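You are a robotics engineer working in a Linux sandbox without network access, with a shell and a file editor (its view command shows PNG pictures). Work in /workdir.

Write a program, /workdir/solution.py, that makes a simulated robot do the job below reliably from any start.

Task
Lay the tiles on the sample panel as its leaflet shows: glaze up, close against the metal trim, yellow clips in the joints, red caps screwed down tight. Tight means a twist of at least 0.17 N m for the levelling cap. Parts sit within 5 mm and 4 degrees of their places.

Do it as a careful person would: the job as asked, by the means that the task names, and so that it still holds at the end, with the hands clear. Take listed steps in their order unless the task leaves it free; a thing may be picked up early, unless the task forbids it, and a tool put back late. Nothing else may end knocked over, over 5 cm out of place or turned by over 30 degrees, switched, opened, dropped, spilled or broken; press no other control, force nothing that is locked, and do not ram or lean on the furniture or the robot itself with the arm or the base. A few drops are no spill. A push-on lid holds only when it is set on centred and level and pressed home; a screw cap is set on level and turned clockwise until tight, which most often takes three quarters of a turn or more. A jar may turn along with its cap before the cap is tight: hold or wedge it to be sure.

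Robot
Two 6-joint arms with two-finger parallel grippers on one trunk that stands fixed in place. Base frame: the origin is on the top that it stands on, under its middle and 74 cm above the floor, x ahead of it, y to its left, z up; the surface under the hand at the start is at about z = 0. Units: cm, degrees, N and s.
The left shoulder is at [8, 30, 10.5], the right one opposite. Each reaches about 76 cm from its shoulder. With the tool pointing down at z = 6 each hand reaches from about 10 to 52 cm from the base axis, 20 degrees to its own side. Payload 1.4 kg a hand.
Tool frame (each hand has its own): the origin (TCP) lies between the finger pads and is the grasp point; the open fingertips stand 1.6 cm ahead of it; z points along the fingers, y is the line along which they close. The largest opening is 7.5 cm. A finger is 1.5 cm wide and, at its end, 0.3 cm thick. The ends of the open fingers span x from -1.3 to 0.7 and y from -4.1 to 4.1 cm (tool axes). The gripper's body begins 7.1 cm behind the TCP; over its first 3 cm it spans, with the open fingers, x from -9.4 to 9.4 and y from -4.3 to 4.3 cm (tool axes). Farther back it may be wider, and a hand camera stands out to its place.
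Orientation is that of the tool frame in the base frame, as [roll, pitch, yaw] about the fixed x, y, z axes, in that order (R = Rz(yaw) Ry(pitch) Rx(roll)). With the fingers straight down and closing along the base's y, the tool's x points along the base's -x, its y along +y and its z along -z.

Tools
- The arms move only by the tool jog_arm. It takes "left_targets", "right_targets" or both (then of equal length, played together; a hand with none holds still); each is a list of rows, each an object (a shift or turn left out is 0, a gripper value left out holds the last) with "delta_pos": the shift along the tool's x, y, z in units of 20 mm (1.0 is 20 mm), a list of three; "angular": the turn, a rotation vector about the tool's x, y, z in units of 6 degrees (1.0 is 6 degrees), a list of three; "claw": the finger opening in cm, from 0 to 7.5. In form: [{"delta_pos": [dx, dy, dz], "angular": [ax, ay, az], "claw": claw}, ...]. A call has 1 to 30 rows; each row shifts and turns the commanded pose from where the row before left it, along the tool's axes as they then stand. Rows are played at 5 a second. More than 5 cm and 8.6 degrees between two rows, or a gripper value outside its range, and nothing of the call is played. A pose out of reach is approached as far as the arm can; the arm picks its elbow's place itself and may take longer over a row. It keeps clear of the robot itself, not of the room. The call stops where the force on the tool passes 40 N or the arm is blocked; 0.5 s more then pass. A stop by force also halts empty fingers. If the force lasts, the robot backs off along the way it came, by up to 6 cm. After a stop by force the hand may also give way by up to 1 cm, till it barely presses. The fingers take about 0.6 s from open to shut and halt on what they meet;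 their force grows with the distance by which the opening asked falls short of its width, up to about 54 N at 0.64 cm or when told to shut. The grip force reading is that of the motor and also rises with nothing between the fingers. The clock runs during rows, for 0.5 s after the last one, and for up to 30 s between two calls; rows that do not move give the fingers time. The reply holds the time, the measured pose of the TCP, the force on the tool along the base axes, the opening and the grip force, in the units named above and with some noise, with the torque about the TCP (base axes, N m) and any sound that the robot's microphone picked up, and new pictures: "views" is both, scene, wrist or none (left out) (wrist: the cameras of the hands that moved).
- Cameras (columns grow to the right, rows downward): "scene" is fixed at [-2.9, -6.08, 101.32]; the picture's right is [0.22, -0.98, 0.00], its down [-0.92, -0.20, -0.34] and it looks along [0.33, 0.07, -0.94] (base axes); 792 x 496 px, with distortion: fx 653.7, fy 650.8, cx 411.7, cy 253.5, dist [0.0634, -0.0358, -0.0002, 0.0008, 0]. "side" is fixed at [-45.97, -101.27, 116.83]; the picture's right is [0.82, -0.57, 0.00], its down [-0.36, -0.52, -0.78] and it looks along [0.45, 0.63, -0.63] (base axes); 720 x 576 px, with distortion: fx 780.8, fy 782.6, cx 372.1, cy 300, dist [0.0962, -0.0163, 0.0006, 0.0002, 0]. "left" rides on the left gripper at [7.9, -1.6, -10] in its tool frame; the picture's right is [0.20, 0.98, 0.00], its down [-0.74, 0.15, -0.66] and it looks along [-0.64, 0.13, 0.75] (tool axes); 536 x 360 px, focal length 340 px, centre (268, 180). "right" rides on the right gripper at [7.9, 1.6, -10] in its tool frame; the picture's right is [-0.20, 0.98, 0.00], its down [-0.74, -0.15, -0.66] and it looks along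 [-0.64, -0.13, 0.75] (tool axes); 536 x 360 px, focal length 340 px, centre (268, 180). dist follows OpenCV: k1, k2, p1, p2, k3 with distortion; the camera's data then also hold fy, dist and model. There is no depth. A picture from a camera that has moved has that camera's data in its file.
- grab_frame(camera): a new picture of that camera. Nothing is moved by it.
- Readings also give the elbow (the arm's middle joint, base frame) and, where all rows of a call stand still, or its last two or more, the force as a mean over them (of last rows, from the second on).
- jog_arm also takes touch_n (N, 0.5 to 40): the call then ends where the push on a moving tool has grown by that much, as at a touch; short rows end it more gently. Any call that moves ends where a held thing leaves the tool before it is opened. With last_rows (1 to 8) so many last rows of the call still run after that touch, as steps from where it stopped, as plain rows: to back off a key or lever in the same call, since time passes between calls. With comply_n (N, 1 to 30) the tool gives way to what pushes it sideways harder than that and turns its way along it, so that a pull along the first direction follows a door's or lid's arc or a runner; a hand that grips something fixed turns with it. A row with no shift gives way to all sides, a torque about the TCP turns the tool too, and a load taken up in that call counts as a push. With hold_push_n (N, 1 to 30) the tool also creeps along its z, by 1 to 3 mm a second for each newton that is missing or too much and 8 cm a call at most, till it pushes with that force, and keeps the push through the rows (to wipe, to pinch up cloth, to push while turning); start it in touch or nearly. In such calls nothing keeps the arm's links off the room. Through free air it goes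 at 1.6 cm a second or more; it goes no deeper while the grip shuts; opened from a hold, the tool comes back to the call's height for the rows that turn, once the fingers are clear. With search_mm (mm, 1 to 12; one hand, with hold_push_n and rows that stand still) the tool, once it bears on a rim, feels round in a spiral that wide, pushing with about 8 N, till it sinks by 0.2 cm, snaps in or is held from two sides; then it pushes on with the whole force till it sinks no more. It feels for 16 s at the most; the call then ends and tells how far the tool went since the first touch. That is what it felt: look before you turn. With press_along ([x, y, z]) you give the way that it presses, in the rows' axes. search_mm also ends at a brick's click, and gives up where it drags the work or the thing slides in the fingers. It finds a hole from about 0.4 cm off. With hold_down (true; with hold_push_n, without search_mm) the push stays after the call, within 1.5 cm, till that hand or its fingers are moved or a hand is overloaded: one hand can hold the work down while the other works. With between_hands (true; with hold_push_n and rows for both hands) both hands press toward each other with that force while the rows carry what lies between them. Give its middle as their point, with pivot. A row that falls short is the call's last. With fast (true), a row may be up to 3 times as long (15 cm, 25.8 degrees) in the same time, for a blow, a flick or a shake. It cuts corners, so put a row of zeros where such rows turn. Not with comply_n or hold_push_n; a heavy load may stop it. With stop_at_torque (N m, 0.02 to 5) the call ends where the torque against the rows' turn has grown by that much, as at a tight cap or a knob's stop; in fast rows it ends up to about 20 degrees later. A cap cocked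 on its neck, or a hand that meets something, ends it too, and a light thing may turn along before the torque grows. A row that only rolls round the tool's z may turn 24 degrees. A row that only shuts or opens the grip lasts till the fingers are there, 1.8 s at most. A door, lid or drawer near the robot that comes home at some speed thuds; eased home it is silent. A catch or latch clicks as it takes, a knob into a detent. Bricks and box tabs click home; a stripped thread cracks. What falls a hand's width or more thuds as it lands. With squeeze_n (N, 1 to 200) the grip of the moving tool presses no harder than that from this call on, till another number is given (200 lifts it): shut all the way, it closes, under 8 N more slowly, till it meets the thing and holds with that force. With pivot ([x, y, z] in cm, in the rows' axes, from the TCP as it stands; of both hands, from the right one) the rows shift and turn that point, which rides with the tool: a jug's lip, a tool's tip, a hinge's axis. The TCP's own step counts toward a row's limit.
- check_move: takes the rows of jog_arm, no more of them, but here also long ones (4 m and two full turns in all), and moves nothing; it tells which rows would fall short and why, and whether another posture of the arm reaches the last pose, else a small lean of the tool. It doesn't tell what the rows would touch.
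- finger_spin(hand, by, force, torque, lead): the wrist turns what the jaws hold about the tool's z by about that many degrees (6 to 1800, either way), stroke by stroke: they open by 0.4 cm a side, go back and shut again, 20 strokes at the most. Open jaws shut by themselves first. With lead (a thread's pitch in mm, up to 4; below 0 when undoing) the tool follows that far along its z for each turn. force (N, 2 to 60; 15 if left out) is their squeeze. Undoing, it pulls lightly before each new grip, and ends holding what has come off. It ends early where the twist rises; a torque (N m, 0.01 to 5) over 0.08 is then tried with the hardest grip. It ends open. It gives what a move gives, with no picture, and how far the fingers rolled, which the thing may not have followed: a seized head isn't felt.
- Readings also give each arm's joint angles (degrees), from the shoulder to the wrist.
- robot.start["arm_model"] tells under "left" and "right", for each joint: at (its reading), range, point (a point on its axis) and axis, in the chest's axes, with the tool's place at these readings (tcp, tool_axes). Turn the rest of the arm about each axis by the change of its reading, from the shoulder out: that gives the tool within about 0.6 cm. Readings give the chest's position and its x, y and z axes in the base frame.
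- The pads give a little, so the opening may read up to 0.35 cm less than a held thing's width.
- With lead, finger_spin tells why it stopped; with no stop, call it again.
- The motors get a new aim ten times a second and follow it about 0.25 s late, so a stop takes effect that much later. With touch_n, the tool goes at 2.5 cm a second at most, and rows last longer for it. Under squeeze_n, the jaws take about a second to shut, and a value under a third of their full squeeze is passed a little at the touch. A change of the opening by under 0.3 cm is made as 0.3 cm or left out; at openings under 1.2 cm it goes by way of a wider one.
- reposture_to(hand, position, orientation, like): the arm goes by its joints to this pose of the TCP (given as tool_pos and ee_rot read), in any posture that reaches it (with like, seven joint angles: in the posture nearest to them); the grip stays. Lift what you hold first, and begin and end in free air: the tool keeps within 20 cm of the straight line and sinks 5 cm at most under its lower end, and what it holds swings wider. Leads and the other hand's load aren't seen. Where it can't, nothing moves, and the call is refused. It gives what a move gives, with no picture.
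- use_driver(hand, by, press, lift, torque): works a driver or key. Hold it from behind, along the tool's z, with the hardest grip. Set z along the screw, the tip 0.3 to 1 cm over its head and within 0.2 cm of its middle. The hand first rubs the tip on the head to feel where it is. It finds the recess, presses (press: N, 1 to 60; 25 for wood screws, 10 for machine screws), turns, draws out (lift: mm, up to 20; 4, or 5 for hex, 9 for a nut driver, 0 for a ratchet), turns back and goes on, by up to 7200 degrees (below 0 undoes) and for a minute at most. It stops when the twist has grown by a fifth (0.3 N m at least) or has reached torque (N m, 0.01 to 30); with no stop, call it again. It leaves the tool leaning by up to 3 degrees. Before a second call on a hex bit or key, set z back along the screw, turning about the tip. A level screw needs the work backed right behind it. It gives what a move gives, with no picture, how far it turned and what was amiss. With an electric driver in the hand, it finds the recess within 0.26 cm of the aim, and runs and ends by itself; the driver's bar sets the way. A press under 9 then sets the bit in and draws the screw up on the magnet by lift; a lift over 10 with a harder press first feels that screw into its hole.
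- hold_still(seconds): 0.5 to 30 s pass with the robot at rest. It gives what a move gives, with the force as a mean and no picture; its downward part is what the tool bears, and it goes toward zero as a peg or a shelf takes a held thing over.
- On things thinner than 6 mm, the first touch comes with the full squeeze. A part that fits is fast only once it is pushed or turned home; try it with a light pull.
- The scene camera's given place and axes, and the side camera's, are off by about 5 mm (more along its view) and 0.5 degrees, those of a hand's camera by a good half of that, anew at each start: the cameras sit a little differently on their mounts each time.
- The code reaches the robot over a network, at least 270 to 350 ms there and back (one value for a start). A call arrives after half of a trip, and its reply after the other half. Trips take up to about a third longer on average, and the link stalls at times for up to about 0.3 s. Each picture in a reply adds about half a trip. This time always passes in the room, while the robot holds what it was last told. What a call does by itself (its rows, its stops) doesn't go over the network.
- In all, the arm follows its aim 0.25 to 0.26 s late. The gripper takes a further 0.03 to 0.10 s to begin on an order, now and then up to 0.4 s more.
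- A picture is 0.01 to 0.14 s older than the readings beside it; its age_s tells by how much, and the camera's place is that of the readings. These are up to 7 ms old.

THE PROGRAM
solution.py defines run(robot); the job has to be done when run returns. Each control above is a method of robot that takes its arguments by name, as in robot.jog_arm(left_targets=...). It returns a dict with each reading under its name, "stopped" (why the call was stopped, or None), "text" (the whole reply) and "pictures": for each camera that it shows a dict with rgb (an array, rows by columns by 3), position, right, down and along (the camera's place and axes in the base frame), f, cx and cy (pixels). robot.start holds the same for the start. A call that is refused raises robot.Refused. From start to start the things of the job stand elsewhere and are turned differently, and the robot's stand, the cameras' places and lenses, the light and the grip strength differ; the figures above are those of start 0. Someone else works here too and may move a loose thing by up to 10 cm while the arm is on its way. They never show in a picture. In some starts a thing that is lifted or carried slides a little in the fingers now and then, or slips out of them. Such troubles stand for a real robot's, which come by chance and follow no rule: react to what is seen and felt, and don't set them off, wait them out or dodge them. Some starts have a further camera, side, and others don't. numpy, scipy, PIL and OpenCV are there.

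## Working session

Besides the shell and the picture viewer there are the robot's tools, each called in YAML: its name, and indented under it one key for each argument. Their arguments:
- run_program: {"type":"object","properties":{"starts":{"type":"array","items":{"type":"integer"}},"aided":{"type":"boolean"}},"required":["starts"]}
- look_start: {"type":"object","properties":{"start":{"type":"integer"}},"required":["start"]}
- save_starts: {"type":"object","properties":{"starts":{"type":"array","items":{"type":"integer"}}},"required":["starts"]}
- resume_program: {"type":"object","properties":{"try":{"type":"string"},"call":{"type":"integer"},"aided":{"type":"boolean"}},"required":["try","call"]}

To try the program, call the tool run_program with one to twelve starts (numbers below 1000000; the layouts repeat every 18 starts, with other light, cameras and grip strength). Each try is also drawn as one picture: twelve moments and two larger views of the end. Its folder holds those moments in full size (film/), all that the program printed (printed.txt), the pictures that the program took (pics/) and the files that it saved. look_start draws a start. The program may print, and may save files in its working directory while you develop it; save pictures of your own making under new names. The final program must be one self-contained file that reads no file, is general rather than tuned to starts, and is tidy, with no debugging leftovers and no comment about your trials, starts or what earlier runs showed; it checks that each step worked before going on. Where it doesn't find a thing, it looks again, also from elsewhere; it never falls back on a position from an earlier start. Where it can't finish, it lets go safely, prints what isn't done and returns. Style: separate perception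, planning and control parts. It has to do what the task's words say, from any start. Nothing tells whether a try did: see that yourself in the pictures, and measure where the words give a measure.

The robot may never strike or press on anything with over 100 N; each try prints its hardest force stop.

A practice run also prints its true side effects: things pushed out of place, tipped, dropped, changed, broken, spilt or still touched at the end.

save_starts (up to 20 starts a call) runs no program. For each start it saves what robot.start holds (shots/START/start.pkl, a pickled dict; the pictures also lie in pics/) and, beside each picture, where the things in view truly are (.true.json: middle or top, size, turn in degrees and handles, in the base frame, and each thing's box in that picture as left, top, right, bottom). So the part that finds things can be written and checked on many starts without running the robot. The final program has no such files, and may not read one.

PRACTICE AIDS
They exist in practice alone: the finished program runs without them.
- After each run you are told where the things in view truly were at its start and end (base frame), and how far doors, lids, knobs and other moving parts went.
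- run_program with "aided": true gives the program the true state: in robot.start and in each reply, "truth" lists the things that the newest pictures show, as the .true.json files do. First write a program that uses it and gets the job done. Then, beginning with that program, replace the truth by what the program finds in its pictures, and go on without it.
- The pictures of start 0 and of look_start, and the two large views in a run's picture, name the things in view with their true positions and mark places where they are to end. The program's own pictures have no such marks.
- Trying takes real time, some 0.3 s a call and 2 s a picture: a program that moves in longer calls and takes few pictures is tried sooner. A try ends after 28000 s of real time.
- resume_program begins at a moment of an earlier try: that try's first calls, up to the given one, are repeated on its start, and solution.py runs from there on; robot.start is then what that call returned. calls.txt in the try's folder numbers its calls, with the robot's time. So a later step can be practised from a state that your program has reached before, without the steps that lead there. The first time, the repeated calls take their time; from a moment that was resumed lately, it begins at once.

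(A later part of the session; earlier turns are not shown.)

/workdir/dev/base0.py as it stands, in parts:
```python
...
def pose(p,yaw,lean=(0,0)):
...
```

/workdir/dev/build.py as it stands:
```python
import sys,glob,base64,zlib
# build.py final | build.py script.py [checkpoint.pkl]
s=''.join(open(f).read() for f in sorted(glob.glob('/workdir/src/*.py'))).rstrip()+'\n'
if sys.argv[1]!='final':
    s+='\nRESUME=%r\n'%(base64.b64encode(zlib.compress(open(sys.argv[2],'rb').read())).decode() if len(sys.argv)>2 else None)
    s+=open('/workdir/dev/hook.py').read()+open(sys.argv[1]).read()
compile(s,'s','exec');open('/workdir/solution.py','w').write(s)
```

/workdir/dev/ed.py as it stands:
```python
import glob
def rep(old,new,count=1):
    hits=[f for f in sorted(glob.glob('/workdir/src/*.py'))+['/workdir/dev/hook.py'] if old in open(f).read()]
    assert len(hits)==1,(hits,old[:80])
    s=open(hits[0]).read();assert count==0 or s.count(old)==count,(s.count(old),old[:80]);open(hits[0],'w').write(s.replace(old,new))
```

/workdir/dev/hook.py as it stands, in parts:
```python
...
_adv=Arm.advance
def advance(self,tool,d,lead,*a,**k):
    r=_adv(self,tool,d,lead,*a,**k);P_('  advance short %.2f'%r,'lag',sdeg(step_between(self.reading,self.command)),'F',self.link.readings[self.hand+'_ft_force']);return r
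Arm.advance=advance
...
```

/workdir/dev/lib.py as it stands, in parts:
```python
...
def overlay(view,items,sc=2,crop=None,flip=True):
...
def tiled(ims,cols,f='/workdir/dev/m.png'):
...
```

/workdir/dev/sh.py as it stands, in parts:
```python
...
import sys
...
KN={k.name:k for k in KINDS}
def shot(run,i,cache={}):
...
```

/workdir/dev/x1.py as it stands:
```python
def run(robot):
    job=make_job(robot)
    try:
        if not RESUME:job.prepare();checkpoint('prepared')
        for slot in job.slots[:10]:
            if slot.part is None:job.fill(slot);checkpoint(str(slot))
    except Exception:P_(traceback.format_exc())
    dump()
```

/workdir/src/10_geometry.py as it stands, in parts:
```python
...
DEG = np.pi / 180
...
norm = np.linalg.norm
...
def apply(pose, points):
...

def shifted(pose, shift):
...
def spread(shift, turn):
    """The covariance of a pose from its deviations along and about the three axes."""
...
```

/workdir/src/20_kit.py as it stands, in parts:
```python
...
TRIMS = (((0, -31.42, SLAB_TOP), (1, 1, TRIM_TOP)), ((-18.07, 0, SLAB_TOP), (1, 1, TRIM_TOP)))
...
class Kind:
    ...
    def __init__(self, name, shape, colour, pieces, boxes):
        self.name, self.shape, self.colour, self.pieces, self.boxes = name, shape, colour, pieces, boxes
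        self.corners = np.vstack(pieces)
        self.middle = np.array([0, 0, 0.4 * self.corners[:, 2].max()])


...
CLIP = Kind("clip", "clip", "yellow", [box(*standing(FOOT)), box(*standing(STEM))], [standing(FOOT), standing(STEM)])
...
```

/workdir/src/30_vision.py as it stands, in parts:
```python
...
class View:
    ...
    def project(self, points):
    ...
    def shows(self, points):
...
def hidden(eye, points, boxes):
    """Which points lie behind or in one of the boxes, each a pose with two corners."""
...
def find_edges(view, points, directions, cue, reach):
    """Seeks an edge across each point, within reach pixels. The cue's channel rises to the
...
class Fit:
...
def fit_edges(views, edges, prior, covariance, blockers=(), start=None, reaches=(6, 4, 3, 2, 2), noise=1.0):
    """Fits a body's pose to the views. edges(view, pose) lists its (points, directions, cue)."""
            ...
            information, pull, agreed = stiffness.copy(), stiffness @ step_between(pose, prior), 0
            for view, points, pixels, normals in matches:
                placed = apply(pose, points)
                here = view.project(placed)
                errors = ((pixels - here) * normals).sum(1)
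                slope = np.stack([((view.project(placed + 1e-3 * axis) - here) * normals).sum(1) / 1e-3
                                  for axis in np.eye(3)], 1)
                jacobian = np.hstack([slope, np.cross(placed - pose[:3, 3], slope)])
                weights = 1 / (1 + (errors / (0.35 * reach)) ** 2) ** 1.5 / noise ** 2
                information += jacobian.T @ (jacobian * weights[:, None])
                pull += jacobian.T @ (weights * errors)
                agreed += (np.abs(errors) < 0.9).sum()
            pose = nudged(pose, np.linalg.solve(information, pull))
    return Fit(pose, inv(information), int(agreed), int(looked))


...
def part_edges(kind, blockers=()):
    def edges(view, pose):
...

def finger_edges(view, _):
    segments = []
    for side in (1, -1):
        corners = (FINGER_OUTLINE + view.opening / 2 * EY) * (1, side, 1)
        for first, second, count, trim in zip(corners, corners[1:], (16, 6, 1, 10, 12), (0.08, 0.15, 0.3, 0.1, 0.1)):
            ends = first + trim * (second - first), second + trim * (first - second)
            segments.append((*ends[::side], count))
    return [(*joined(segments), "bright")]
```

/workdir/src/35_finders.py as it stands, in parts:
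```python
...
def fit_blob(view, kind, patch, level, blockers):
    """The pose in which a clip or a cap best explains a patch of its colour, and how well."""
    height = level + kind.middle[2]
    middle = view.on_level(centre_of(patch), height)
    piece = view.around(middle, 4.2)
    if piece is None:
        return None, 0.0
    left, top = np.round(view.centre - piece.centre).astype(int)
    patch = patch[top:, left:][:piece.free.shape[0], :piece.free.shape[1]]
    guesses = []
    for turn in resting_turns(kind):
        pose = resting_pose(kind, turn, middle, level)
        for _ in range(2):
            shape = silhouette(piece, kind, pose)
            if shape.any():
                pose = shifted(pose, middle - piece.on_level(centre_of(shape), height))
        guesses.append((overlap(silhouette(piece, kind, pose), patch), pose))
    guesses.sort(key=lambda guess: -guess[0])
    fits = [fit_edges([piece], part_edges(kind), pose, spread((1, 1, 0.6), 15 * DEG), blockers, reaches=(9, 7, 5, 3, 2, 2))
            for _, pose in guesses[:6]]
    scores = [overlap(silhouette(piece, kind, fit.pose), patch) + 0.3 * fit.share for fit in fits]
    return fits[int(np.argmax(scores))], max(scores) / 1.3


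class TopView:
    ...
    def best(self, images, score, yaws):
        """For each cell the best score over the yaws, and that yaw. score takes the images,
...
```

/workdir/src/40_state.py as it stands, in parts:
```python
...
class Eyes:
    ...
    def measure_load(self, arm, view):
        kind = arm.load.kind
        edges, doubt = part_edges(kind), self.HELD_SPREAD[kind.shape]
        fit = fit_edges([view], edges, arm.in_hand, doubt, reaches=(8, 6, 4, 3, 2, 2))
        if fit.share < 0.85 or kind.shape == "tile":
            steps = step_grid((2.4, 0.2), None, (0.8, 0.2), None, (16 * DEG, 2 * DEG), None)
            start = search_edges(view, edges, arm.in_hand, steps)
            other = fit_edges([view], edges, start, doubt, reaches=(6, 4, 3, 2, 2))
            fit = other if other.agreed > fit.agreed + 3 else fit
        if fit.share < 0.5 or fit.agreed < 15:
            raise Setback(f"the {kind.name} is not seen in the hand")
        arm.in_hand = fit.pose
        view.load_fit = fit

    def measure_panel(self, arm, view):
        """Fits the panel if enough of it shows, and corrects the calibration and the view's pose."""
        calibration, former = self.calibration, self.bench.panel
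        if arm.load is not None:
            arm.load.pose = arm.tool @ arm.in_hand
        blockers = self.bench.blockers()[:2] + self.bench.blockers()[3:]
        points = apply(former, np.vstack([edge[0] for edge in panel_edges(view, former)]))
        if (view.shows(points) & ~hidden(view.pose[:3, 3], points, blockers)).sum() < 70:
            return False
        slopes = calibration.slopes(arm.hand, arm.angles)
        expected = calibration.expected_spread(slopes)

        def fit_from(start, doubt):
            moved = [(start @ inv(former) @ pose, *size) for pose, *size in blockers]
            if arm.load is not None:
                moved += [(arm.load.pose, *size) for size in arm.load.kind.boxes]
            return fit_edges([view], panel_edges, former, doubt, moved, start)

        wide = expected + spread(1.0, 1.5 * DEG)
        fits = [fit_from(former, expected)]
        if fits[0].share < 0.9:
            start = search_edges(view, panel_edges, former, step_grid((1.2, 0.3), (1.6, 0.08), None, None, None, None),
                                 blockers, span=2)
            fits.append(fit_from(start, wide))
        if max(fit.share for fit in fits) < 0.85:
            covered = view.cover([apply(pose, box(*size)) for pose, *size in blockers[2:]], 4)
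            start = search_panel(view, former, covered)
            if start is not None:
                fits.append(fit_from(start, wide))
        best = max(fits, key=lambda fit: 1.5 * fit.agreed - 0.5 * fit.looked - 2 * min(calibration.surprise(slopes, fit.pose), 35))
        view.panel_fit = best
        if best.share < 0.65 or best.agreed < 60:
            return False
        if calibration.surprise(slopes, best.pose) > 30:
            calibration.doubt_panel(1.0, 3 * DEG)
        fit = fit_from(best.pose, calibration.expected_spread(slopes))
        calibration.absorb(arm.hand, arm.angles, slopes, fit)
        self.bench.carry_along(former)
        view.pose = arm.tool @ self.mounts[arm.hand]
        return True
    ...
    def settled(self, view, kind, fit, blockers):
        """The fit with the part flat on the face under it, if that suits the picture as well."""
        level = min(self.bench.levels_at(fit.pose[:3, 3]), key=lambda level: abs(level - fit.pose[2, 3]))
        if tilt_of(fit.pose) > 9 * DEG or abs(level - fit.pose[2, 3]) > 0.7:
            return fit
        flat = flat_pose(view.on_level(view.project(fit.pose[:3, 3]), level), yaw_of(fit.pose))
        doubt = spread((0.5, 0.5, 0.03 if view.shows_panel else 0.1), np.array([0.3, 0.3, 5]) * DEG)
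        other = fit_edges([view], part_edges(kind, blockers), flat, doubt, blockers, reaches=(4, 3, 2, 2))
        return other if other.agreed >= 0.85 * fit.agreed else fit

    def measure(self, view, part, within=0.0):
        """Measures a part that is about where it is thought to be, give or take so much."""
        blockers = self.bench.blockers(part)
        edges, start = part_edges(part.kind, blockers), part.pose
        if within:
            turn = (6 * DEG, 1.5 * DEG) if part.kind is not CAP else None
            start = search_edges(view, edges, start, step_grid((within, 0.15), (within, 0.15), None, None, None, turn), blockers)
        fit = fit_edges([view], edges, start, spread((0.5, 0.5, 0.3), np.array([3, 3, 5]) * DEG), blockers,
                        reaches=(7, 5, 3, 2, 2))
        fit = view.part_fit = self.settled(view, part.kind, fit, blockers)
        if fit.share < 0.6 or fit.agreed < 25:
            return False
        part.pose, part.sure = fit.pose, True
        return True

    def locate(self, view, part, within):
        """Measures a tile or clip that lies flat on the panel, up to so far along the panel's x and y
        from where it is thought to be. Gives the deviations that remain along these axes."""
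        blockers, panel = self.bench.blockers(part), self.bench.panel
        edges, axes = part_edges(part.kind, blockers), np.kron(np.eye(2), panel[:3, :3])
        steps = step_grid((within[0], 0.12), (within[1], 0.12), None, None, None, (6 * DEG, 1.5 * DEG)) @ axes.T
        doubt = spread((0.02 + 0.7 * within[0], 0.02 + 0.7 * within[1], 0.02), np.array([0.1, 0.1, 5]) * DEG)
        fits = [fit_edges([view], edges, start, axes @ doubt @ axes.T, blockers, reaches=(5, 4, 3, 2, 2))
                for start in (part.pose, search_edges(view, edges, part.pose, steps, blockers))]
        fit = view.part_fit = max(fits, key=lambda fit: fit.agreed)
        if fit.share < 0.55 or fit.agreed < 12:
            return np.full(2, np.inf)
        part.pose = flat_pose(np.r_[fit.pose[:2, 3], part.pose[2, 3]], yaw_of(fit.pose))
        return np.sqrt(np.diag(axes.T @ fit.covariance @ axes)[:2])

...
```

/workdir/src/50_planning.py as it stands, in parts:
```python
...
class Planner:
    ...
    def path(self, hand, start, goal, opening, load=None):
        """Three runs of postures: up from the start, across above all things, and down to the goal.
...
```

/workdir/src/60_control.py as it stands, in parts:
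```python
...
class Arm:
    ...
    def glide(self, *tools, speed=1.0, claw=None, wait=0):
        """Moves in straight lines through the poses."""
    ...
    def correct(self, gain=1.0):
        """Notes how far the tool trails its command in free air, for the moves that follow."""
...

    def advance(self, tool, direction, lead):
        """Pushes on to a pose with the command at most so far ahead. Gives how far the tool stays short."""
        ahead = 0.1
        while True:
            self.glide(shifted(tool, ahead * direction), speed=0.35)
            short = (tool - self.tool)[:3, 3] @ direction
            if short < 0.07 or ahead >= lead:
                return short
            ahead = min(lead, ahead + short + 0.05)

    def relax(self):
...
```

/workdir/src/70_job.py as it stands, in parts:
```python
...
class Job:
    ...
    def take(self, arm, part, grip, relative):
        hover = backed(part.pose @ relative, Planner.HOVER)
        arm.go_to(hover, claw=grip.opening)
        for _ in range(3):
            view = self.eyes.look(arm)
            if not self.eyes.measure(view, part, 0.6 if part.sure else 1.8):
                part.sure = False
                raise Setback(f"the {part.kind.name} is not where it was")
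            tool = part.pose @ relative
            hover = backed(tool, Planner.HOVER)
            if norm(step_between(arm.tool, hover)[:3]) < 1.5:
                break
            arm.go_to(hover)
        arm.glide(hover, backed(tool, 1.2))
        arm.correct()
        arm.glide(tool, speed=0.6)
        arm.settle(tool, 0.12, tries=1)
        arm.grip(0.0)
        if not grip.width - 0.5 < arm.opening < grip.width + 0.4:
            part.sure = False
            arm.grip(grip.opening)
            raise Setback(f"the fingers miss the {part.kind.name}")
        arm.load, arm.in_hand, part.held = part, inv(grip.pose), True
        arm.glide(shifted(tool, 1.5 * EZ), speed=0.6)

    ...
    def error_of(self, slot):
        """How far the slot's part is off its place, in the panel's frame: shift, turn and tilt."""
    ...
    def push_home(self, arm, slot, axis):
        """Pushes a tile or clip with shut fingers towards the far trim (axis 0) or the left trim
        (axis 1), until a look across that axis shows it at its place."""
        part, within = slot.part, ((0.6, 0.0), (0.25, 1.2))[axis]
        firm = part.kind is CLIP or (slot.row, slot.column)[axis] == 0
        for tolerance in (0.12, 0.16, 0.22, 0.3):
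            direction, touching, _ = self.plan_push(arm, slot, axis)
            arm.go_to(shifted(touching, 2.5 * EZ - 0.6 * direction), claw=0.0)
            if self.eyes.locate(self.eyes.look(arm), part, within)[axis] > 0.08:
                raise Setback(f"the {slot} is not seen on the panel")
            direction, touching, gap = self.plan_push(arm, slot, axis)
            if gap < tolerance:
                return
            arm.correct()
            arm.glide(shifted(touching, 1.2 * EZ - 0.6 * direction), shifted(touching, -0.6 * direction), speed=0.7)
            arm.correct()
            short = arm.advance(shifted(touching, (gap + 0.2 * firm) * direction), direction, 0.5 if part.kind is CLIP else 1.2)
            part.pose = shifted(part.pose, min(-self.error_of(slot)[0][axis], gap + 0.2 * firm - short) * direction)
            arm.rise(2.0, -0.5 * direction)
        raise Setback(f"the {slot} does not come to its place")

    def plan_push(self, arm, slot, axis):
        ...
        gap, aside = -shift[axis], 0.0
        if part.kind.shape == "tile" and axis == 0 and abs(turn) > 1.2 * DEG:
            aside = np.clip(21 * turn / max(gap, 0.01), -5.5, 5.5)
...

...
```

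```bash
cd /workdir; ls runs; grep -v "look#[0-9]* . \(panel [^|]*\)\?$" runs/013_start0/log.txt | cut -c1-190 | sed 's/panel .* | held/held/'
```

```text
002_start1
003_start0
004_start0
005_start0
006_start0
007_start0
008_start0
009_start0
010_start0
011_start0
012_start0
013_start0
013_start1
[16 46] == checkpoint prepared
[18 50] look#6 l
[18 50] measure green tile True 91/91 d [0.13 0.13 -0.05 0.19 -0.03 0.24] est-true [-0.01 0.31 -0.1] true [-17.5 12.2 2.2] yaw -90 tilt 0
[25 65] look#7 l held 57/57 d [-0.05 -0.01 0. -0.06 -0.21 0.03] est-true [0.04 -0.1 -0.09] true [-3.9 -8. 5.5] yaw 90 tilt 1
[27 69] relax lag [0.21 0.13 -0.03 0.59 -0.47 -0.13] F [0.1, -0.6, 0.0] load at [-3.78 -8.33 3.43]
[32 75] locate green tile sd [0.01 0.02] 56/59 d [0.01 0.] est-true [0.01 -0.05 -0.03] true [-3.8 -8.3 3.9] yaw 90 tilt 0 ERR [-1.26 -0.82] -0.2
[35 82] advance short 0.05 lag [0.86 0.04 -0.29 -0.03 -1.12 0.17] F [-1.8, 0.5, 2.3]
[38 86] locate green tile sd [0.01 0.02] 46/58 d [-0. -0.] est-true [0.07 -0.25 -0.02] true [-2.6 -8.1 3.9] yaw 90 tilt 0 ERR [-0. -0.82] -0.2
[40 90] locate green tile sd [0.02 0.02] 87/87 d [-0.03 0.36] est-true [0.04 0.12 -0.01] true [-2.6 -8.1 3.9] yaw 90 tilt 0 ERR [-0.03 -0.45] -0.3
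[43 97] advance short 0.03 lag [-0. 0.97 -0.31 1.74 0.3 0.22] F [2.3, -2.0, 1.0]
[46 101] locate green tile sd [0.01 0.01] 87/87 d [0. -0.18] est-true [0.04 0.09 -0.01] true [-2.6 -7.8 3.9] yaw 90 tilt 0 ERR [-0.03 -0.18] -0.2
[51 110] advance short -0.14 lag [-0.06 1.02 -0.33 1.94 0.24 0.23] F [1.1, -2.9, 0.5]
[54 114] locate green tile sd [0.02 0.02] 85/86 d [0.01 0.03] est-true [-0.05 0.1 -0.01] true [-2.5 -7.6 3.9] yaw 90 tilt 0 ERR [-0.02 0.03] -0.2
[54 114] == checkpoint green tile of row 1, left
[57 126] look#13 r
[57 126] measure white tile True 99/99 d [-0.3 0.48 -0.05 0.31 0.01 0.19] est-true [-0.11 0.08 -0.1] true [-1.1 -42.8 2.2] yaw -90 tilt 0
[63 137] look#14 r held 60/64 d [-0.04 0. -0.07 0.25 0.15 0.15] est-true [-0.03 0.02 0.07] true [-3.7 -23.9 5.1] yaw -90 tilt 1
[66 142] relax lag [0.03 0.25 0.45 0.59 -0.55 0.27] F [0.0, 0.4, -0.8] load at [-3.71 -23.55 3.5]
[71 149] locate white tile sd [0.01 0.02] 61/67 d [-0.02 0.] est-true [-0.04 -0.05 -0.02] true [-3.7 -23.6 3.9] yaw -90 tilt 0 ERR [-1.21 -0.82] -0.0
[74 156] advance short 0.00 lag [0.55 -0.02 -0.38 0.06 -0.65 0.18] F [-2.4, -0.9, 0.1]
[77 159] locate white tile sd [0.01 0.02] 65/68 d [-0.15 0.] est-true [0.02 -0.05 -0.02] true [-2.7 -23.6 3.9] yaw -89 tilt 0 ERR [-0.15 -0.82] 1.2
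[79 164] look#17 r
[79 164] locate white tile sd [0.02 0.01] 74/76 d [-0.15 0.06] est-true [-0.14 0.01 -0.03] true [-2.7 -23.6 3.9] yaw -89 tilt 0 ERR [-0.31 -0.76] 1.3
[83 171] advance short -0.08 lag [-0.02 0.56 -0.38 0.62 0.01 0.17] F [-1.0, -1.8, 1.1]
[86 175] locate white tile sd [0.02 0.01] 75/77 d [0.13 -0.32] est-true [-0.01 -0.15 -0.02] true [-2.7 -23. 3.9] yaw -89 tilt 0 ERR [-0.18 -0.32] 0.8
[88 179] advance short -0.01 lag [-0.09 0.13 -0.15 -0.28 0.15 -0.01] F [-1.7, -2.4, -0.9]
[91 183] locate white tile sd [0.02 0.01] 77/78 d [-0.03 -0.31] est-true [-0.04 -0.14 -0.02] true [-2.7 -23. 3.9] yaw -89 tilt 0 ERR [-0.21 -0.31] 0.9
[94 188] advance short -0.01 lag [-0.02 0.18 -0.16 -0.39 -0.15 -0.24] F [0.1, -1.5, 0.5]
[97 192] look#20 r
[97 192] locate white tile sd [0.02 0.01] 78/78 d [0.03 -0.34] est-true [-0.01 -0.17 -0.03] true [-2.7 -23. 3.9] yaw -89 tilt 0 ERR [-0.18 -0.34] 0.8
[100 197] advance short 0.02 lag [0.02 0.2 -0.13 -0.3 -0.05 0.09] F [-1.2, -0.7, 0.2]
[101 200] Traceback (most recent call last): File "solution.py", line 2008, in run if slot.part is None:job.fill(slot);checkpoint(str(slot)) ~~~~~~~~^^^^^^ File "solution.py", line 1909, in 
```

```bash
cd /workdir && tail -12 runs/013_start1/log.txt | cut -c1-170; python - <<'E'
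exec(open('/workdir/dev/sh.py').read().split("if __name__")[0])
ims=[]
for run,i in(('013_start0',17),('013_start0',19),('013_start1',8),('013_start1',9)):
    s,v=shot('runs/'+run,i);items=[(panel_edges,s['panel']),(finger_edges,s['tool'])]+[(part_edges(KN[n]),p) for n,p,su,laid,h in s['after'] if laid]
    ims.append(overlay(v,items,1.5))
tiled(ims,2)
E
```

```text
[18 50] look#6 l
[18 50] measure green tile True 93/93 d [-1.77 0.57 -0.07 0.16 -0.06 0.2] est-true [-0.08 0.39 -0.12] true [-9.3 12.2 2.2] yaw -90 tilt 0
[20 52] look#7 l
[20 52] measure green tile True 91/91 d [-0.02 0.04 0.06 0.06 0.03 -0.16] est-true [-0.11 0.44 -0.06] true [-9.3 12.2 2.2] yaw -90 tilt 0
[27 68] look#8 l panel 160/181 corr [0.02 0.14 0.07 0.26 0.43 0.08] | held 57/57 d [0.08 -0.01 0.03 -0.28 -0.52 -0.01] est-true [-0.05 -0.01 -0.02] true [-3.7 -7.9 5.4] y
[29 72] relax lag [0.03 0.01 0.07 0.23 -0.39 0.15] F [0.1, -1.1, -0.1] load at [-3.75 -8.34 3.42]
[34 78] look#9 l panel 277/308 corr [-0.03 0.06 -0.06 0.09 0.12 0.17]
[34 78] locate green tile sd [0.01 0.02] 57/59 d [0.08 0.] est-true [-0.03 -0.07 -0.03] true [-3.7 -8.3 3.9] yaw 90 tilt 0 ERR [-1.2 -0.84] -0.8
[37 85] advance short 0.02 lag [0.86 -0.12 -0.2 -0.08 -0.94 -0.2] F [-5.0, 0.5, 1.7]
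[40 89] look#10 l panel 280/312 corr [-0. -0.04 0.01 -0.03 -0.12 -0.05]
[40 89] locate green tile sd [inf inf] 19/48 d [0.03 0.] est-true [0. -0.07 -0.01] true [-2.5 -8.3 3.9] yaw 90 tilt 0 ERR [0. -0.84] -0.8
[40 89] Traceback (most recent call last): File "solution.py", line 2008, in run if slot.part is None:job.fill(slot);checkpoint(str(slot)) ~~~~~~~~^^^^^^ File "solution.p
```

View /workdir/dev/m.png

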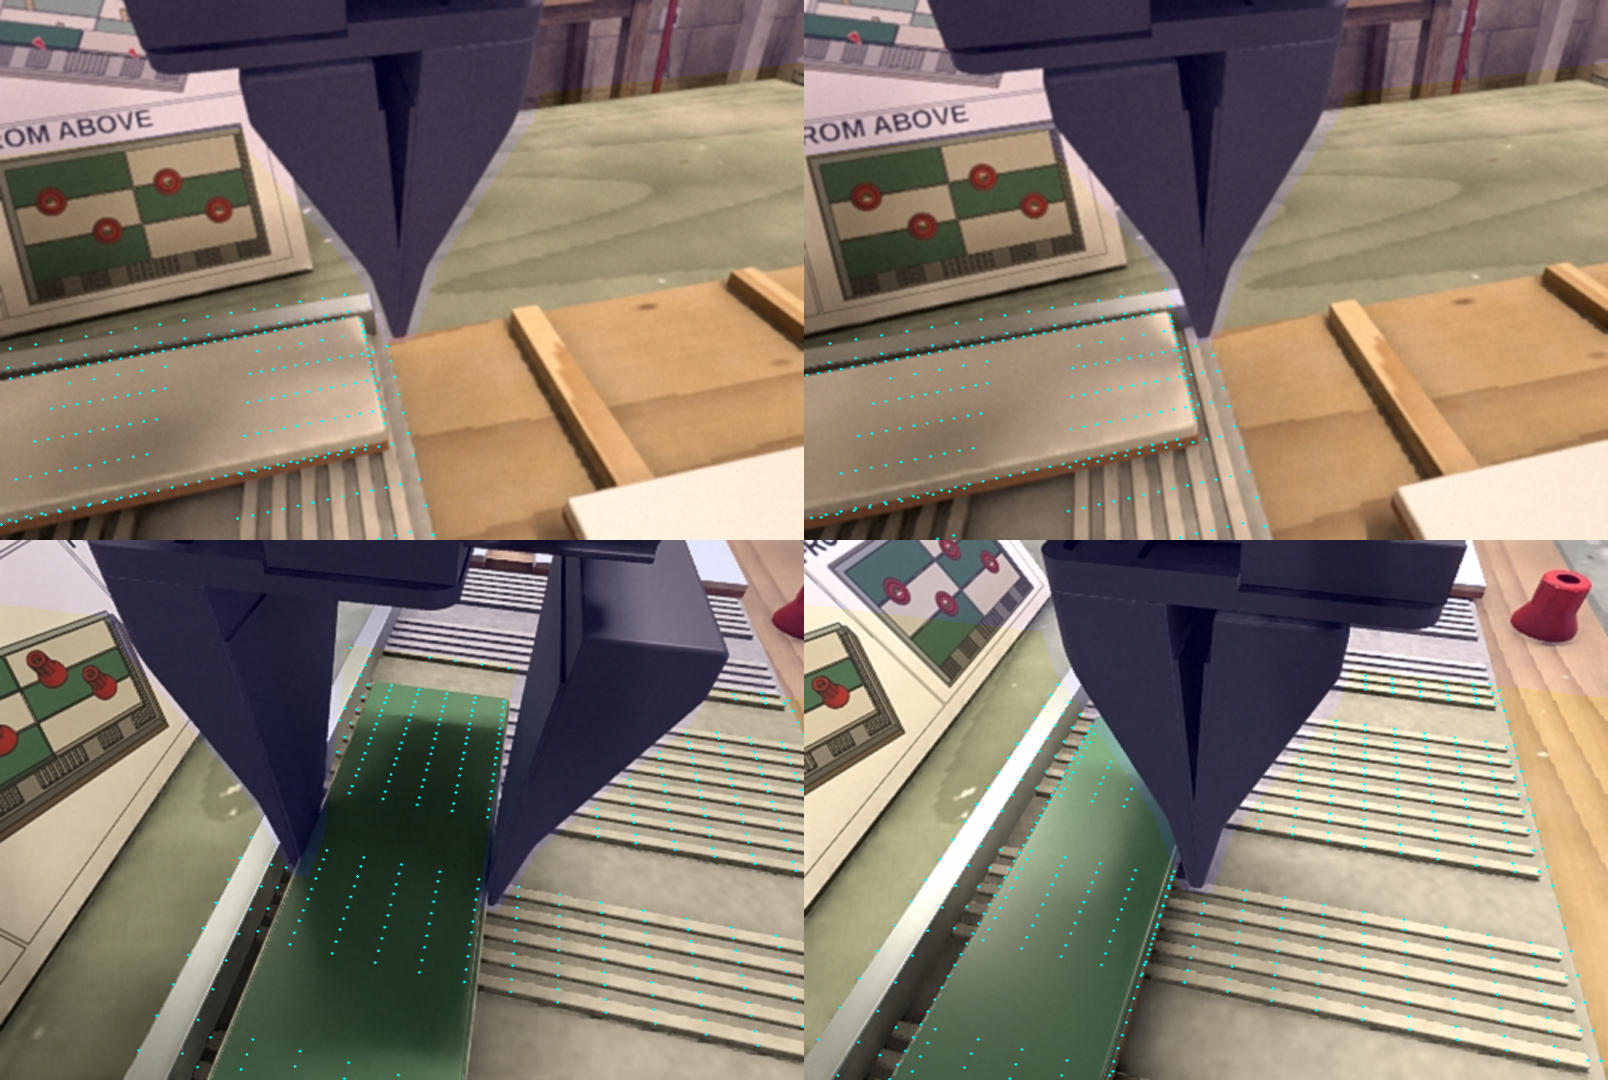

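```bash
cd /workdir && cat >> dev/lib.py <<'E'
def matches(view,edges,pose,blockers=(),sc=2,reach=3,crop=None):
    """model points: green = agree, red = disagree/not found; small dot at the found edge"""
    im=cv2.resize(np.clip(view.rgb[...,::-1],0,255).astype(np.uint8),None,fx=sc,fy=sc,interpolation=cv2.INTER_CUBIC)
    dot=lambda a,c,r:cv2.circle(im,tuple(((a*sc-.5)*16).astype(int)),r,c,-1,cv2.LINE_AA,4)
    for P,D,cue in edges(view,pose):
        W=apply(pose,P);k=view.shows(W)&~hidden(view.pose[:3,3],W,blockers)
        if not k.any():continue
        seen,found,px,n=find_edges(view,W[k],D[k]@pose[:3,:3].T,cue,reach)
        for a,s_,f,p in zip(view.project(W[k]),seen,found,px):
            if not s_:continue
            ok=f and norm(a-p)<.9;dot(a,(0,255,0) if ok else (0,0,255),16)
            if f and not ok:dot(p,(255,255,0),12)
    if crop is not None:
        c=view.project(crop[0])*sc;im=cv2.getRectSubPix(im,(int(crop[1]*sc),int(crop[1]*sc)),(float(c[0]),float(c[1])))
    return np.ascontiguousarray(im[::-1,::-1])
E
python - <<'E'
exec(open('/workdir/dev/sh.py').read().split("if __name__")[0])
ims=[]
for run,i in(('013_start1',10),('013_start0',9)):
    s,v=shot('runs/'+run,i);n,p=[(n,p) for n,p,su,laid,h in s['after'] if laid][0];bl=[(s['panel'],*t) for t in TRIMS]
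    ims.append(matches(v,part_edges(KN[n],bl),p,bl,3,crop=(p[:3,3]+(0,1.5,1),260)))
tiled(ims,2)
E
```

```text
(no output)
```

View /workdir/dev/m.png

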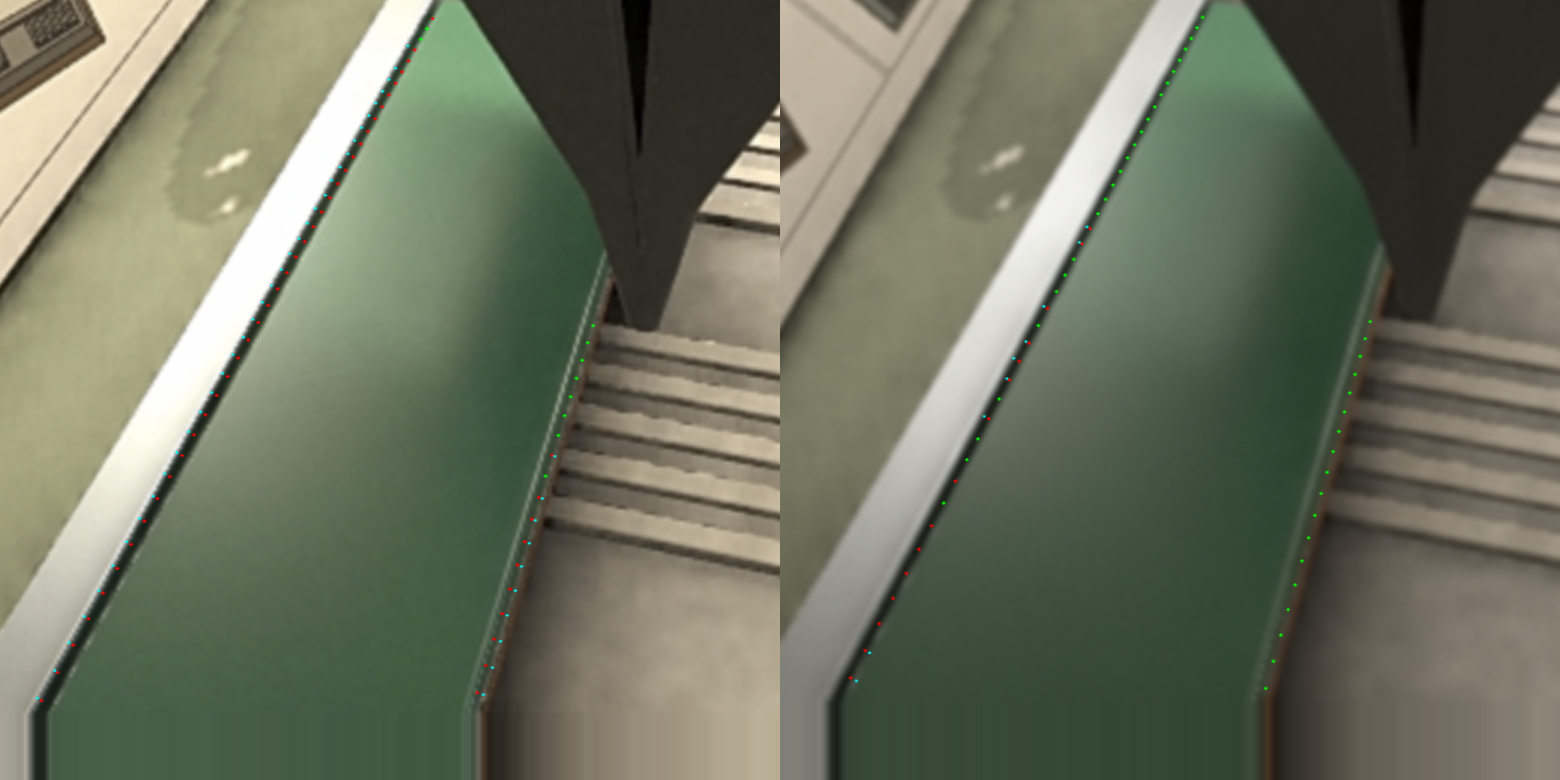

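```bash
cd /workdir && python - <<'E'
import sys;sys.path.insert(0,'/workdir/dev')
from ed import rep
rep("weights = 1 / (1 + (errors / (0.35 * reach)) ** 2) ** 1.5 / noise ** 2","weights = 1 / (1 + (errors / (0.35 * max(reach, 2 * noise))) ** 2) ** 1.5 / noise ** 2")
rep("agreed += (np.abs(errors) < 0.9).sum()","agreed += (np.abs(errors) < 0.9 * max(1.0, noise)).sum()")
rep('''        self.middle = np.array([0, 0, 0.4''','''        self.edge_noise = 2.0 if shape == "tile" else 1.2
        self.middle = np.array([0, 0, 0.4''')
rep('''def finger_edges(view, _):''','''def fit_part(view, kind, prior, covariance, blockers=(), start=None, reach=7):
    return fit_edges([view], part_edges(kind, blockers), prior, covariance, blockers, start,
                     [*range(reach, 2, -2), 3, 2.5], kind.edge_noise)


def finger_edges(view, _):''')
rep('''    fits = [fit_edges([piece], part_edges(kind), pose, spread((1, 1, 0.6), 15 * DEG), blockers, reaches=(9, 7, 5, 3, 2, 2))
            for _, pose in guesses[:6]]''','''    fits = [fit_part(piece, kind, pose, spread((1, 1, 0.6), 15 * DEG), blockers, reach=9) for _, pose in guesses[:6]]''')
rep("fit = fit_edges([view], edges, arm.in_hand, doubt, reaches=(8, 6, 4, 3, 2, 2))","fit = fit_part(view, kind, arm.in_hand, doubt, reach=8)")
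rep("other = fit_edges([view], edges, start, doubt, reaches=(6, 4, 3, 2, 2))","other = fit_part(view, kind, start, doubt, reach=6)")
rep("other = fit_edges([view], part_edges(kind, blockers), flat, doubt, blockers, reaches=(4, 3, 2, 2))","other = fit_part(view, kind, flat, doubt, blockers, reach=4)")
rep('''        fit = fit_edges([view], edges, start, spread((0.5, 0.5, 0.3), np.array([3, 3, 5]) * DEG), blockers,
                        reaches=(7, 5, 3, 2, 2))''','''        fit = fit_part(view, part.kind, start, spread((0.5, 0.5, 0.3), np.array([3, 3, 5]) * DEG), blockers)''')
rep("fits = [fit_edges([view], edges, start, axes @ doubt @ axes.T, blockers, reaches=(5, 4, 3, 2, 2))","fits = [fit_part(view, part.kind, start, axes @ doubt @ axes.T, blockers, reach=5)")
rep('''        if (view.shows(points) & ~hidden(view.pose[:3, 3], points, blockers)).sum() < 70:
            return False
''','''        shown = (view.shows(points) & ~hidden(view.pose[:3, 3], points, blockers)).sum()
        if shown < 30:
            return False
''')
rep("        if fits[0].share < 0.9:\n","        if fits[0].share < 0.9 and shown >= 70:\n")
rep("        if max(fit.share for fit in fits) < 0.85:\n","        if max(fit.share for fit in fits) < 0.8 and shown >= 70:\n")
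rep("if best.share < 0.65 or best.agreed < 60:","if best.share < 0.65 or best.agreed < (25 if best is fits[0] else 60):")
rep('''    def advance(self, tool, direction, lead):
        """Pushes on to a pose with the command at most so far ahead. Gives how far the tool stays short."""
        ahead = 0.1
        while True:
            self.glide(shifted(tool, ahead * direction), speed=0.35)
            short = (tool - self.tool)[:3, 3] @ direction
            if short < 0.07 or ahead >= lead:
                return short
            ahead = min(lead, ahead + short + 0.05)
''','''    def advance(self, tool, direction, least, most):
        """Pushes on to a pose. The arm gives like a spring, so the command leads the tool by at least
        and at most so much. Gives how far the tool stays short."""
        ahead = least
        while True:
            self.glide(shifted(tool, ahead * direction), speed=0.35)
            short = (tool - self.tool)[:3, 3] @ direction
            if short < 0.07 or ahead + short > most - 0.1:
                return short
            ahead = min(most - short, ahead + short + 0.05)
''')
rep('''        firm = part.kind is CLIP or (slot.row, slot.column)[axis] == 0
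''','''        leads = (0.0, 0.7) if part.kind is CLIP else (0.35, (1.4, 1.7)[axis])
        extra, expected = 0.35 * (part.kind is CLIP or (slot.row, slot.column)[axis] == 0), None
''')
rep('''                return
            arm.correct()
            arm.glide(shifted(touching, 1.2''','''                return
            extra += 0.0 if expected is None else np.clip(gap - expected, 0, 0.4)
            arm.correct()
            arm.glide(shifted(touching, 1.2''')
rep('''            short = arm.advance(shifted(touching, (gap + 0.2 * firm) * direction), direction, 0.5 if part.kind is CLIP else 1.2)
            part.pose = shifted(part.pose, min(-self.error_of(slot)[0][axis], gap + 0.2 * firm - short) * direction)
''','''            expected = arm.advance(shifted(touching, (gap + extra) * direction), direction, *leads)
            part.pose = shifted(part.pose, min(-self.error_of(slot)[0][axis], gap + extra - expected) * direction)
''')
rep("axis == 0 and abs(turn) > 1.2 * DEG:","axis == 0 and abs(turn) > 0.8 * DEG:")
rep("def advance(self,tool,d,lead,*a,**k):\n    r=_adv(self,tool,d,lead,*a,**k)","def advance(self,tool,d,*a,**k):\n    r=_adv(self,tool,d,*a,**k)")
rep("(0.12, 0.16, 0.22, 0.3)","(0.12, 0.18, 0.24, 0.32)")
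E
cat > dev/lg.sh <<'E'
#!/bin/bash
# lg.sh run [first_call [last_call]]: compact log
awk -v a=${2:-0} -v b=${3:-99999} '{n=substr($1,2)+0; if(n>=a&&n<=b)print}' /workdir/runs/$1/log.txt | grep -v "look#[0-9]* . panel [^|R]*$" | grep -v "look#[0-9]* .$" | sed -e 's/panel [^R]* | held/held/' -e 's/ yaw \(-\?[0-9]*\) tilt 0/ \1/' | cut -c1-${W:-170}
E
chmod +x dev/lg.sh; python dev/build.py dev/x1.py
```

```text
(no output)
```

run_program:
  starts: [0,1,3]
  aided: true

```text
start 0: the program ran to its end; ended at 63 s after 23 calls; force stops 0; side effects: none; picture: runs/014_start0/film.png
truly, at the start (base frame, cm): tile sample panel middle [38.5, 9.5, 2.7], turned -90.0 degrees; green brick tile middle [46.0, 37.0, 2.2], turned -90.0 degrees; white brick tile middle [46.0, -18.0, 2.2], turned -90.0 degrees; white brick tile middle [37.8, -18.0, 2.2], turned -90.0 degrees; green brick tile middle [37.8, 37.0, 2.2], turned -90.0 degrees; green brick tile middle [29.6, 37.0, 2.2], turned -90.0 degrees; white brick tile middle [29.6, -18.0, 2.2], turned -90.0 degrees; levelling clip middle [19.6, 35.0, 2.9], turned 61.0 degrees; levelling clip middle [23.0, 27.5, 2.9], turned -90.0 degrees; levelling clip middle [24.2, 22.5, 2.9], turned -28.0 degrees; levelling clip middle [17.9, 17.9, 2.5], turned 113.0 degrees; levelling cap middle [18.3, 5.3, 2.1], turned -112.0 degrees; levelling cap middle [18.7, -2.3, 2.2], turned -138.0 degrees; levelling cap middle [23.0, -8.5, 2.4], turned -90.0 degrees; levelling cap middle [11.9, -15.2, 1.5], turned 164.0 degrees; tile sample kit board middle [34.5, 9.5, 0.9], turned -90.0 degrees
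truly, at the end (base frame, cm): tile sample panel middle [38.5, 9.5, 2.7], turned -90.0 degrees; green brick tile middle [46.0, 37.0, 2.2], turned -90.0 degrees; white brick tile middle [46.0, -18.0, 2.2], turned -90.0 degrees; white brick tile middle [37.8, -18.0, 2.2], turned -90.0 degrees; green brick tile middle [37.8, 37.0, 2.2], turned -90.0 degrees; green brick tile middle [39.5, 26.0, 4.8], turned 142.0 degrees; white brick tile middle [29.6, -18.0, 2.2], turned -90.0 degrees; levelling clip middle [19.6, 35.0, 2.9], turned 61.0 degrees; levelling clip middle [23.0, 27.5, 2.9], turned -90.0 degrees; levelling clip middle [24.2, 22.5, 2.9], turned -28.0 degrees; levelling clip middle [17.9, 17.9, 2.5], turned 113.0 degrees; levelling cap middle [18.3, 5.3, 2.1], turned -112.0 degrees; levelling cap middle [18.7, -2.3, 2.2], turned -138.0 degrees; levelling cap middle [23.0, -8.5, 2.4], turned -90.0 degrees; levelling cap middle [11.9, -15.2, 1.5], turned 164.0 degrees; tile sample kit board middle [34.5, 9.5, 0.9], turned -90.0 degrees
[23 63] STOP stopped in row 23 (left hand): the held thing left the tool; the commanded pose is now the measured one
[23 63] Traceback (most recent call last): File "solution.py", line 2016, in run if slot.part is None:job.fill(slot);checkpoint(str(slot)) ~~~~~~~~^^^

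start 1: the program ran to its end; ended at 60 s after 23 calls; force stops 0; side effects: none; picture: runs/014_start1/film.png
truly, at the start (base frame, cm): tile sample panel middle [38.5, 9.5, 2.7], turned -90.0 degrees; green brick tile middle [46.0, 37.0, 2.2], turned -90.0 degrees; white brick tile middle [46.0, -18.0, 2.2], turned -90.0 degrees; white brick tile middle [37.8, -18.0, 2.2], turned -90.0 degrees; green brick tile middle [37.8, 37.0, 2.2], turned -90.0 degrees; green brick tile middle [29.6, 37.0, 2.2], turned -90.0 degrees; white brick tile middle [29.6, -18.0, 2.2], turned -90.0 degrees; levelling clip middle [22.6, 39.0, 2.9], turned 128.0 degrees; levelling clip middle [21.8, 31.0, 2.9], turned 168.0 degrees; levelling clip middle [15.2, 14.6, 2.0], turned 4.0 degrees; levelling clip middle [21.6, 14.3, 2.9], turned -166.0 degrees; levelling cap middle [21.6, 7.6, 2.4], turned 87.0 degrees; levelling cap middle [18.8, -2.7, 2.2], turned -149.0 degrees; levelling cap middle [23.3, -9.4, 2.4], turned 8.0 degrees; levelling cap middle [7.8, -9.5, 1.5], turned -79.0 degrees; tile sample kit board middle [34.5, 9.5, 0.9], turned -90.0 degrees
truly, at the end (base frame, cm): tile sample panel middle [38.5, 9.5, 2.7], turned -90.0 degrees; green brick tile middle [46.0, 37.0, 2.2], turned -90.0 degrees; white brick tile middle [46.0, -18.0, 2.2], turned -90.0 degrees; white brick tile middle [37.8, -18.0, 2.2], turned -90.0 degrees; green brick tile middle [37.6, 37.0, 2.2], turned -90.0 degrees; green brick tile middle [29.6, 37.0, 2.2], turned -90.0 degrees; white brick tile middle [29.6, -18.0, 2.2], turned -90.0 degrees; levelling clip middle [22.6, 39.0, 2.9], turned 128.0 degrees; levelling clip middle [21.8, 31.0, 2.9], turned 168.0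 degrees; levelling clip middle [15.2, 14.6, 2.0], turned 4.0 degrees; levelling clip middle [21.6, 14.3, 2.9], turned -166.0 degrees; levelling cap middle [21.6, 7.6, 2.4], turned 87.0 degrees; levelling cap middle [18.8, -2.7, 2.2], turned -149.0 degrees; levelling cap middle [23.3, -9.4, 2.4], turned 8.0 degrees; levelling cap middle [7.8, -9.5, 1.5], turned -79.0 degrees; tile sample kit board middle [34.5, 9.5, 0.9], turned -90.0 degrees
[23 60] STOP stopped in row 4 (left hand): the held thing left the tool; the commanded pose is now the measured one
[23 60] Traceback (most recent call last): File "solution.py", line 2016, in run if slot.part is None:job.fill(slot);checkpoint(str(slot)) ~~~~~~~~^^^

start 3: the program ran to its end; ended at 152 s after 74 calls; force stops 0; side effects: none; picture: runs/014_start3/film.png
truly, at the start (base frame, cm): tile sample panel middle [38.5, 9.5, 2.7], turned -90.0 degrees; green brick tile middle [46.0, 37.0, 2.2], turned -90.0 degrees; white brick tile middle [46.0, -18.0, 2.2], turned -90.0 degrees; white brick tile middle [37.8, -18.0, 2.2], turned -90.0 degrees; green brick tile middle [37.8, 37.0, 2.2], turned -90.0 degrees; green brick tile middle [29.6, 37.0, 2.2], turned -90.0 degrees; white brick tile middle [29.6, -18.0, 2.2], turned -90.0 degrees; levelling clip middle [17.3, 38.7, 2.0], turned 64.0 degrees; levelling clip middle [23.1, 33.3, 2.9], turned 113.0 degrees; levelling clip middle [12.4, 12.6, 2.0], turned -143.0 degrees; levelling clip middle [24.4, 19.6, 2.9], turned -164.0 degrees; levelling cap middle [21.4, 5.8, 2.4], turned 149.0 degrees; levelling cap middle [23.0, -1.5, 2.4], turned -90.0 degrees; levelling cap middle [20.7, -7.8, 2.4], turned 35.0 degrees; levelling cap middle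 [9.7, -6.2, 1.5], turned 56.0 degrees; tile sample kit board middle [34.5, 9.5, 0.9], turned -90.0 degrees
truly, at the end (base frame, cm): tile sample panel middle [38.5, 9.5, 2.7], turned -90.0 degrees; green brick tile middle [46.0, 37.0, 2.2], turned -90.0 degrees; white brick tile middle [44.5, 1.0, 3.9], turned -90.0 degrees; white brick tile middle [37.8, -18.0, 2.2], turned -90.0 degrees; green brick tile middle [37.8, 37.0, 2.2], turned -90.0 degrees; green brick tile middle [44.6, 17.2, 3.9], turned 90.0 degrees; white brick tile middle [29.6, -18.0, 2.2], turned -90.0 degrees; levelling clip middle [17.3, 38.7, 2.0], turned 64.0 degrees; levelling clip middle [23.1, 33.3, 2.9], turned 113.0 degrees; levelling clip middle [12.4, 12.6, 2.0], turned -143.0 degrees; levelling clip middle [24.4, 19.6, 2.9], turned -164.0 degrees; levelling cap middle [21.4, 5.8, 2.4], turned 149.0 degrees; levelling cap middle [23.0, -1.5, 2.4], turned -90.0 degrees; levelling cap middle [20.7, -7.8, 2.4], turned 35.0 degrees; levelling cap middle [9.7, -6.2, 1.5], turned 56.0 degrees; tile sample kit board middle [34.5, 9.5, 0.9], turned -90.0 degrees
[74 152] locate white tile sd [inf inf] 14/44 d [0.24 -0.5] est-true [0.25 -0.36 -0.02] true [-2.6 -23.8 3.9] yaw -90 tilt 0 ERR [-0.06 -0.84] 0.5
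[74 152] Traceback (most recent call last): File "solution.py", line 2016, in run if slot.part is None:job.fill(slot);checkpoint(str(slot)) ~~~~~~~~^^
```

```bash
cd /workdir; dev/lg.sh 014_start0 | grep -v "relax\|measure\|detect"
```

```text
[16 46] == checkpoint prepared
[23 63] Traceback (most recent call last): File "solution.py", line 2016, in run if slot.part is None:job.fill(slot);checkpoint(str(slot)) ~~~~~~~~^^^^^^ File "solution.p
```

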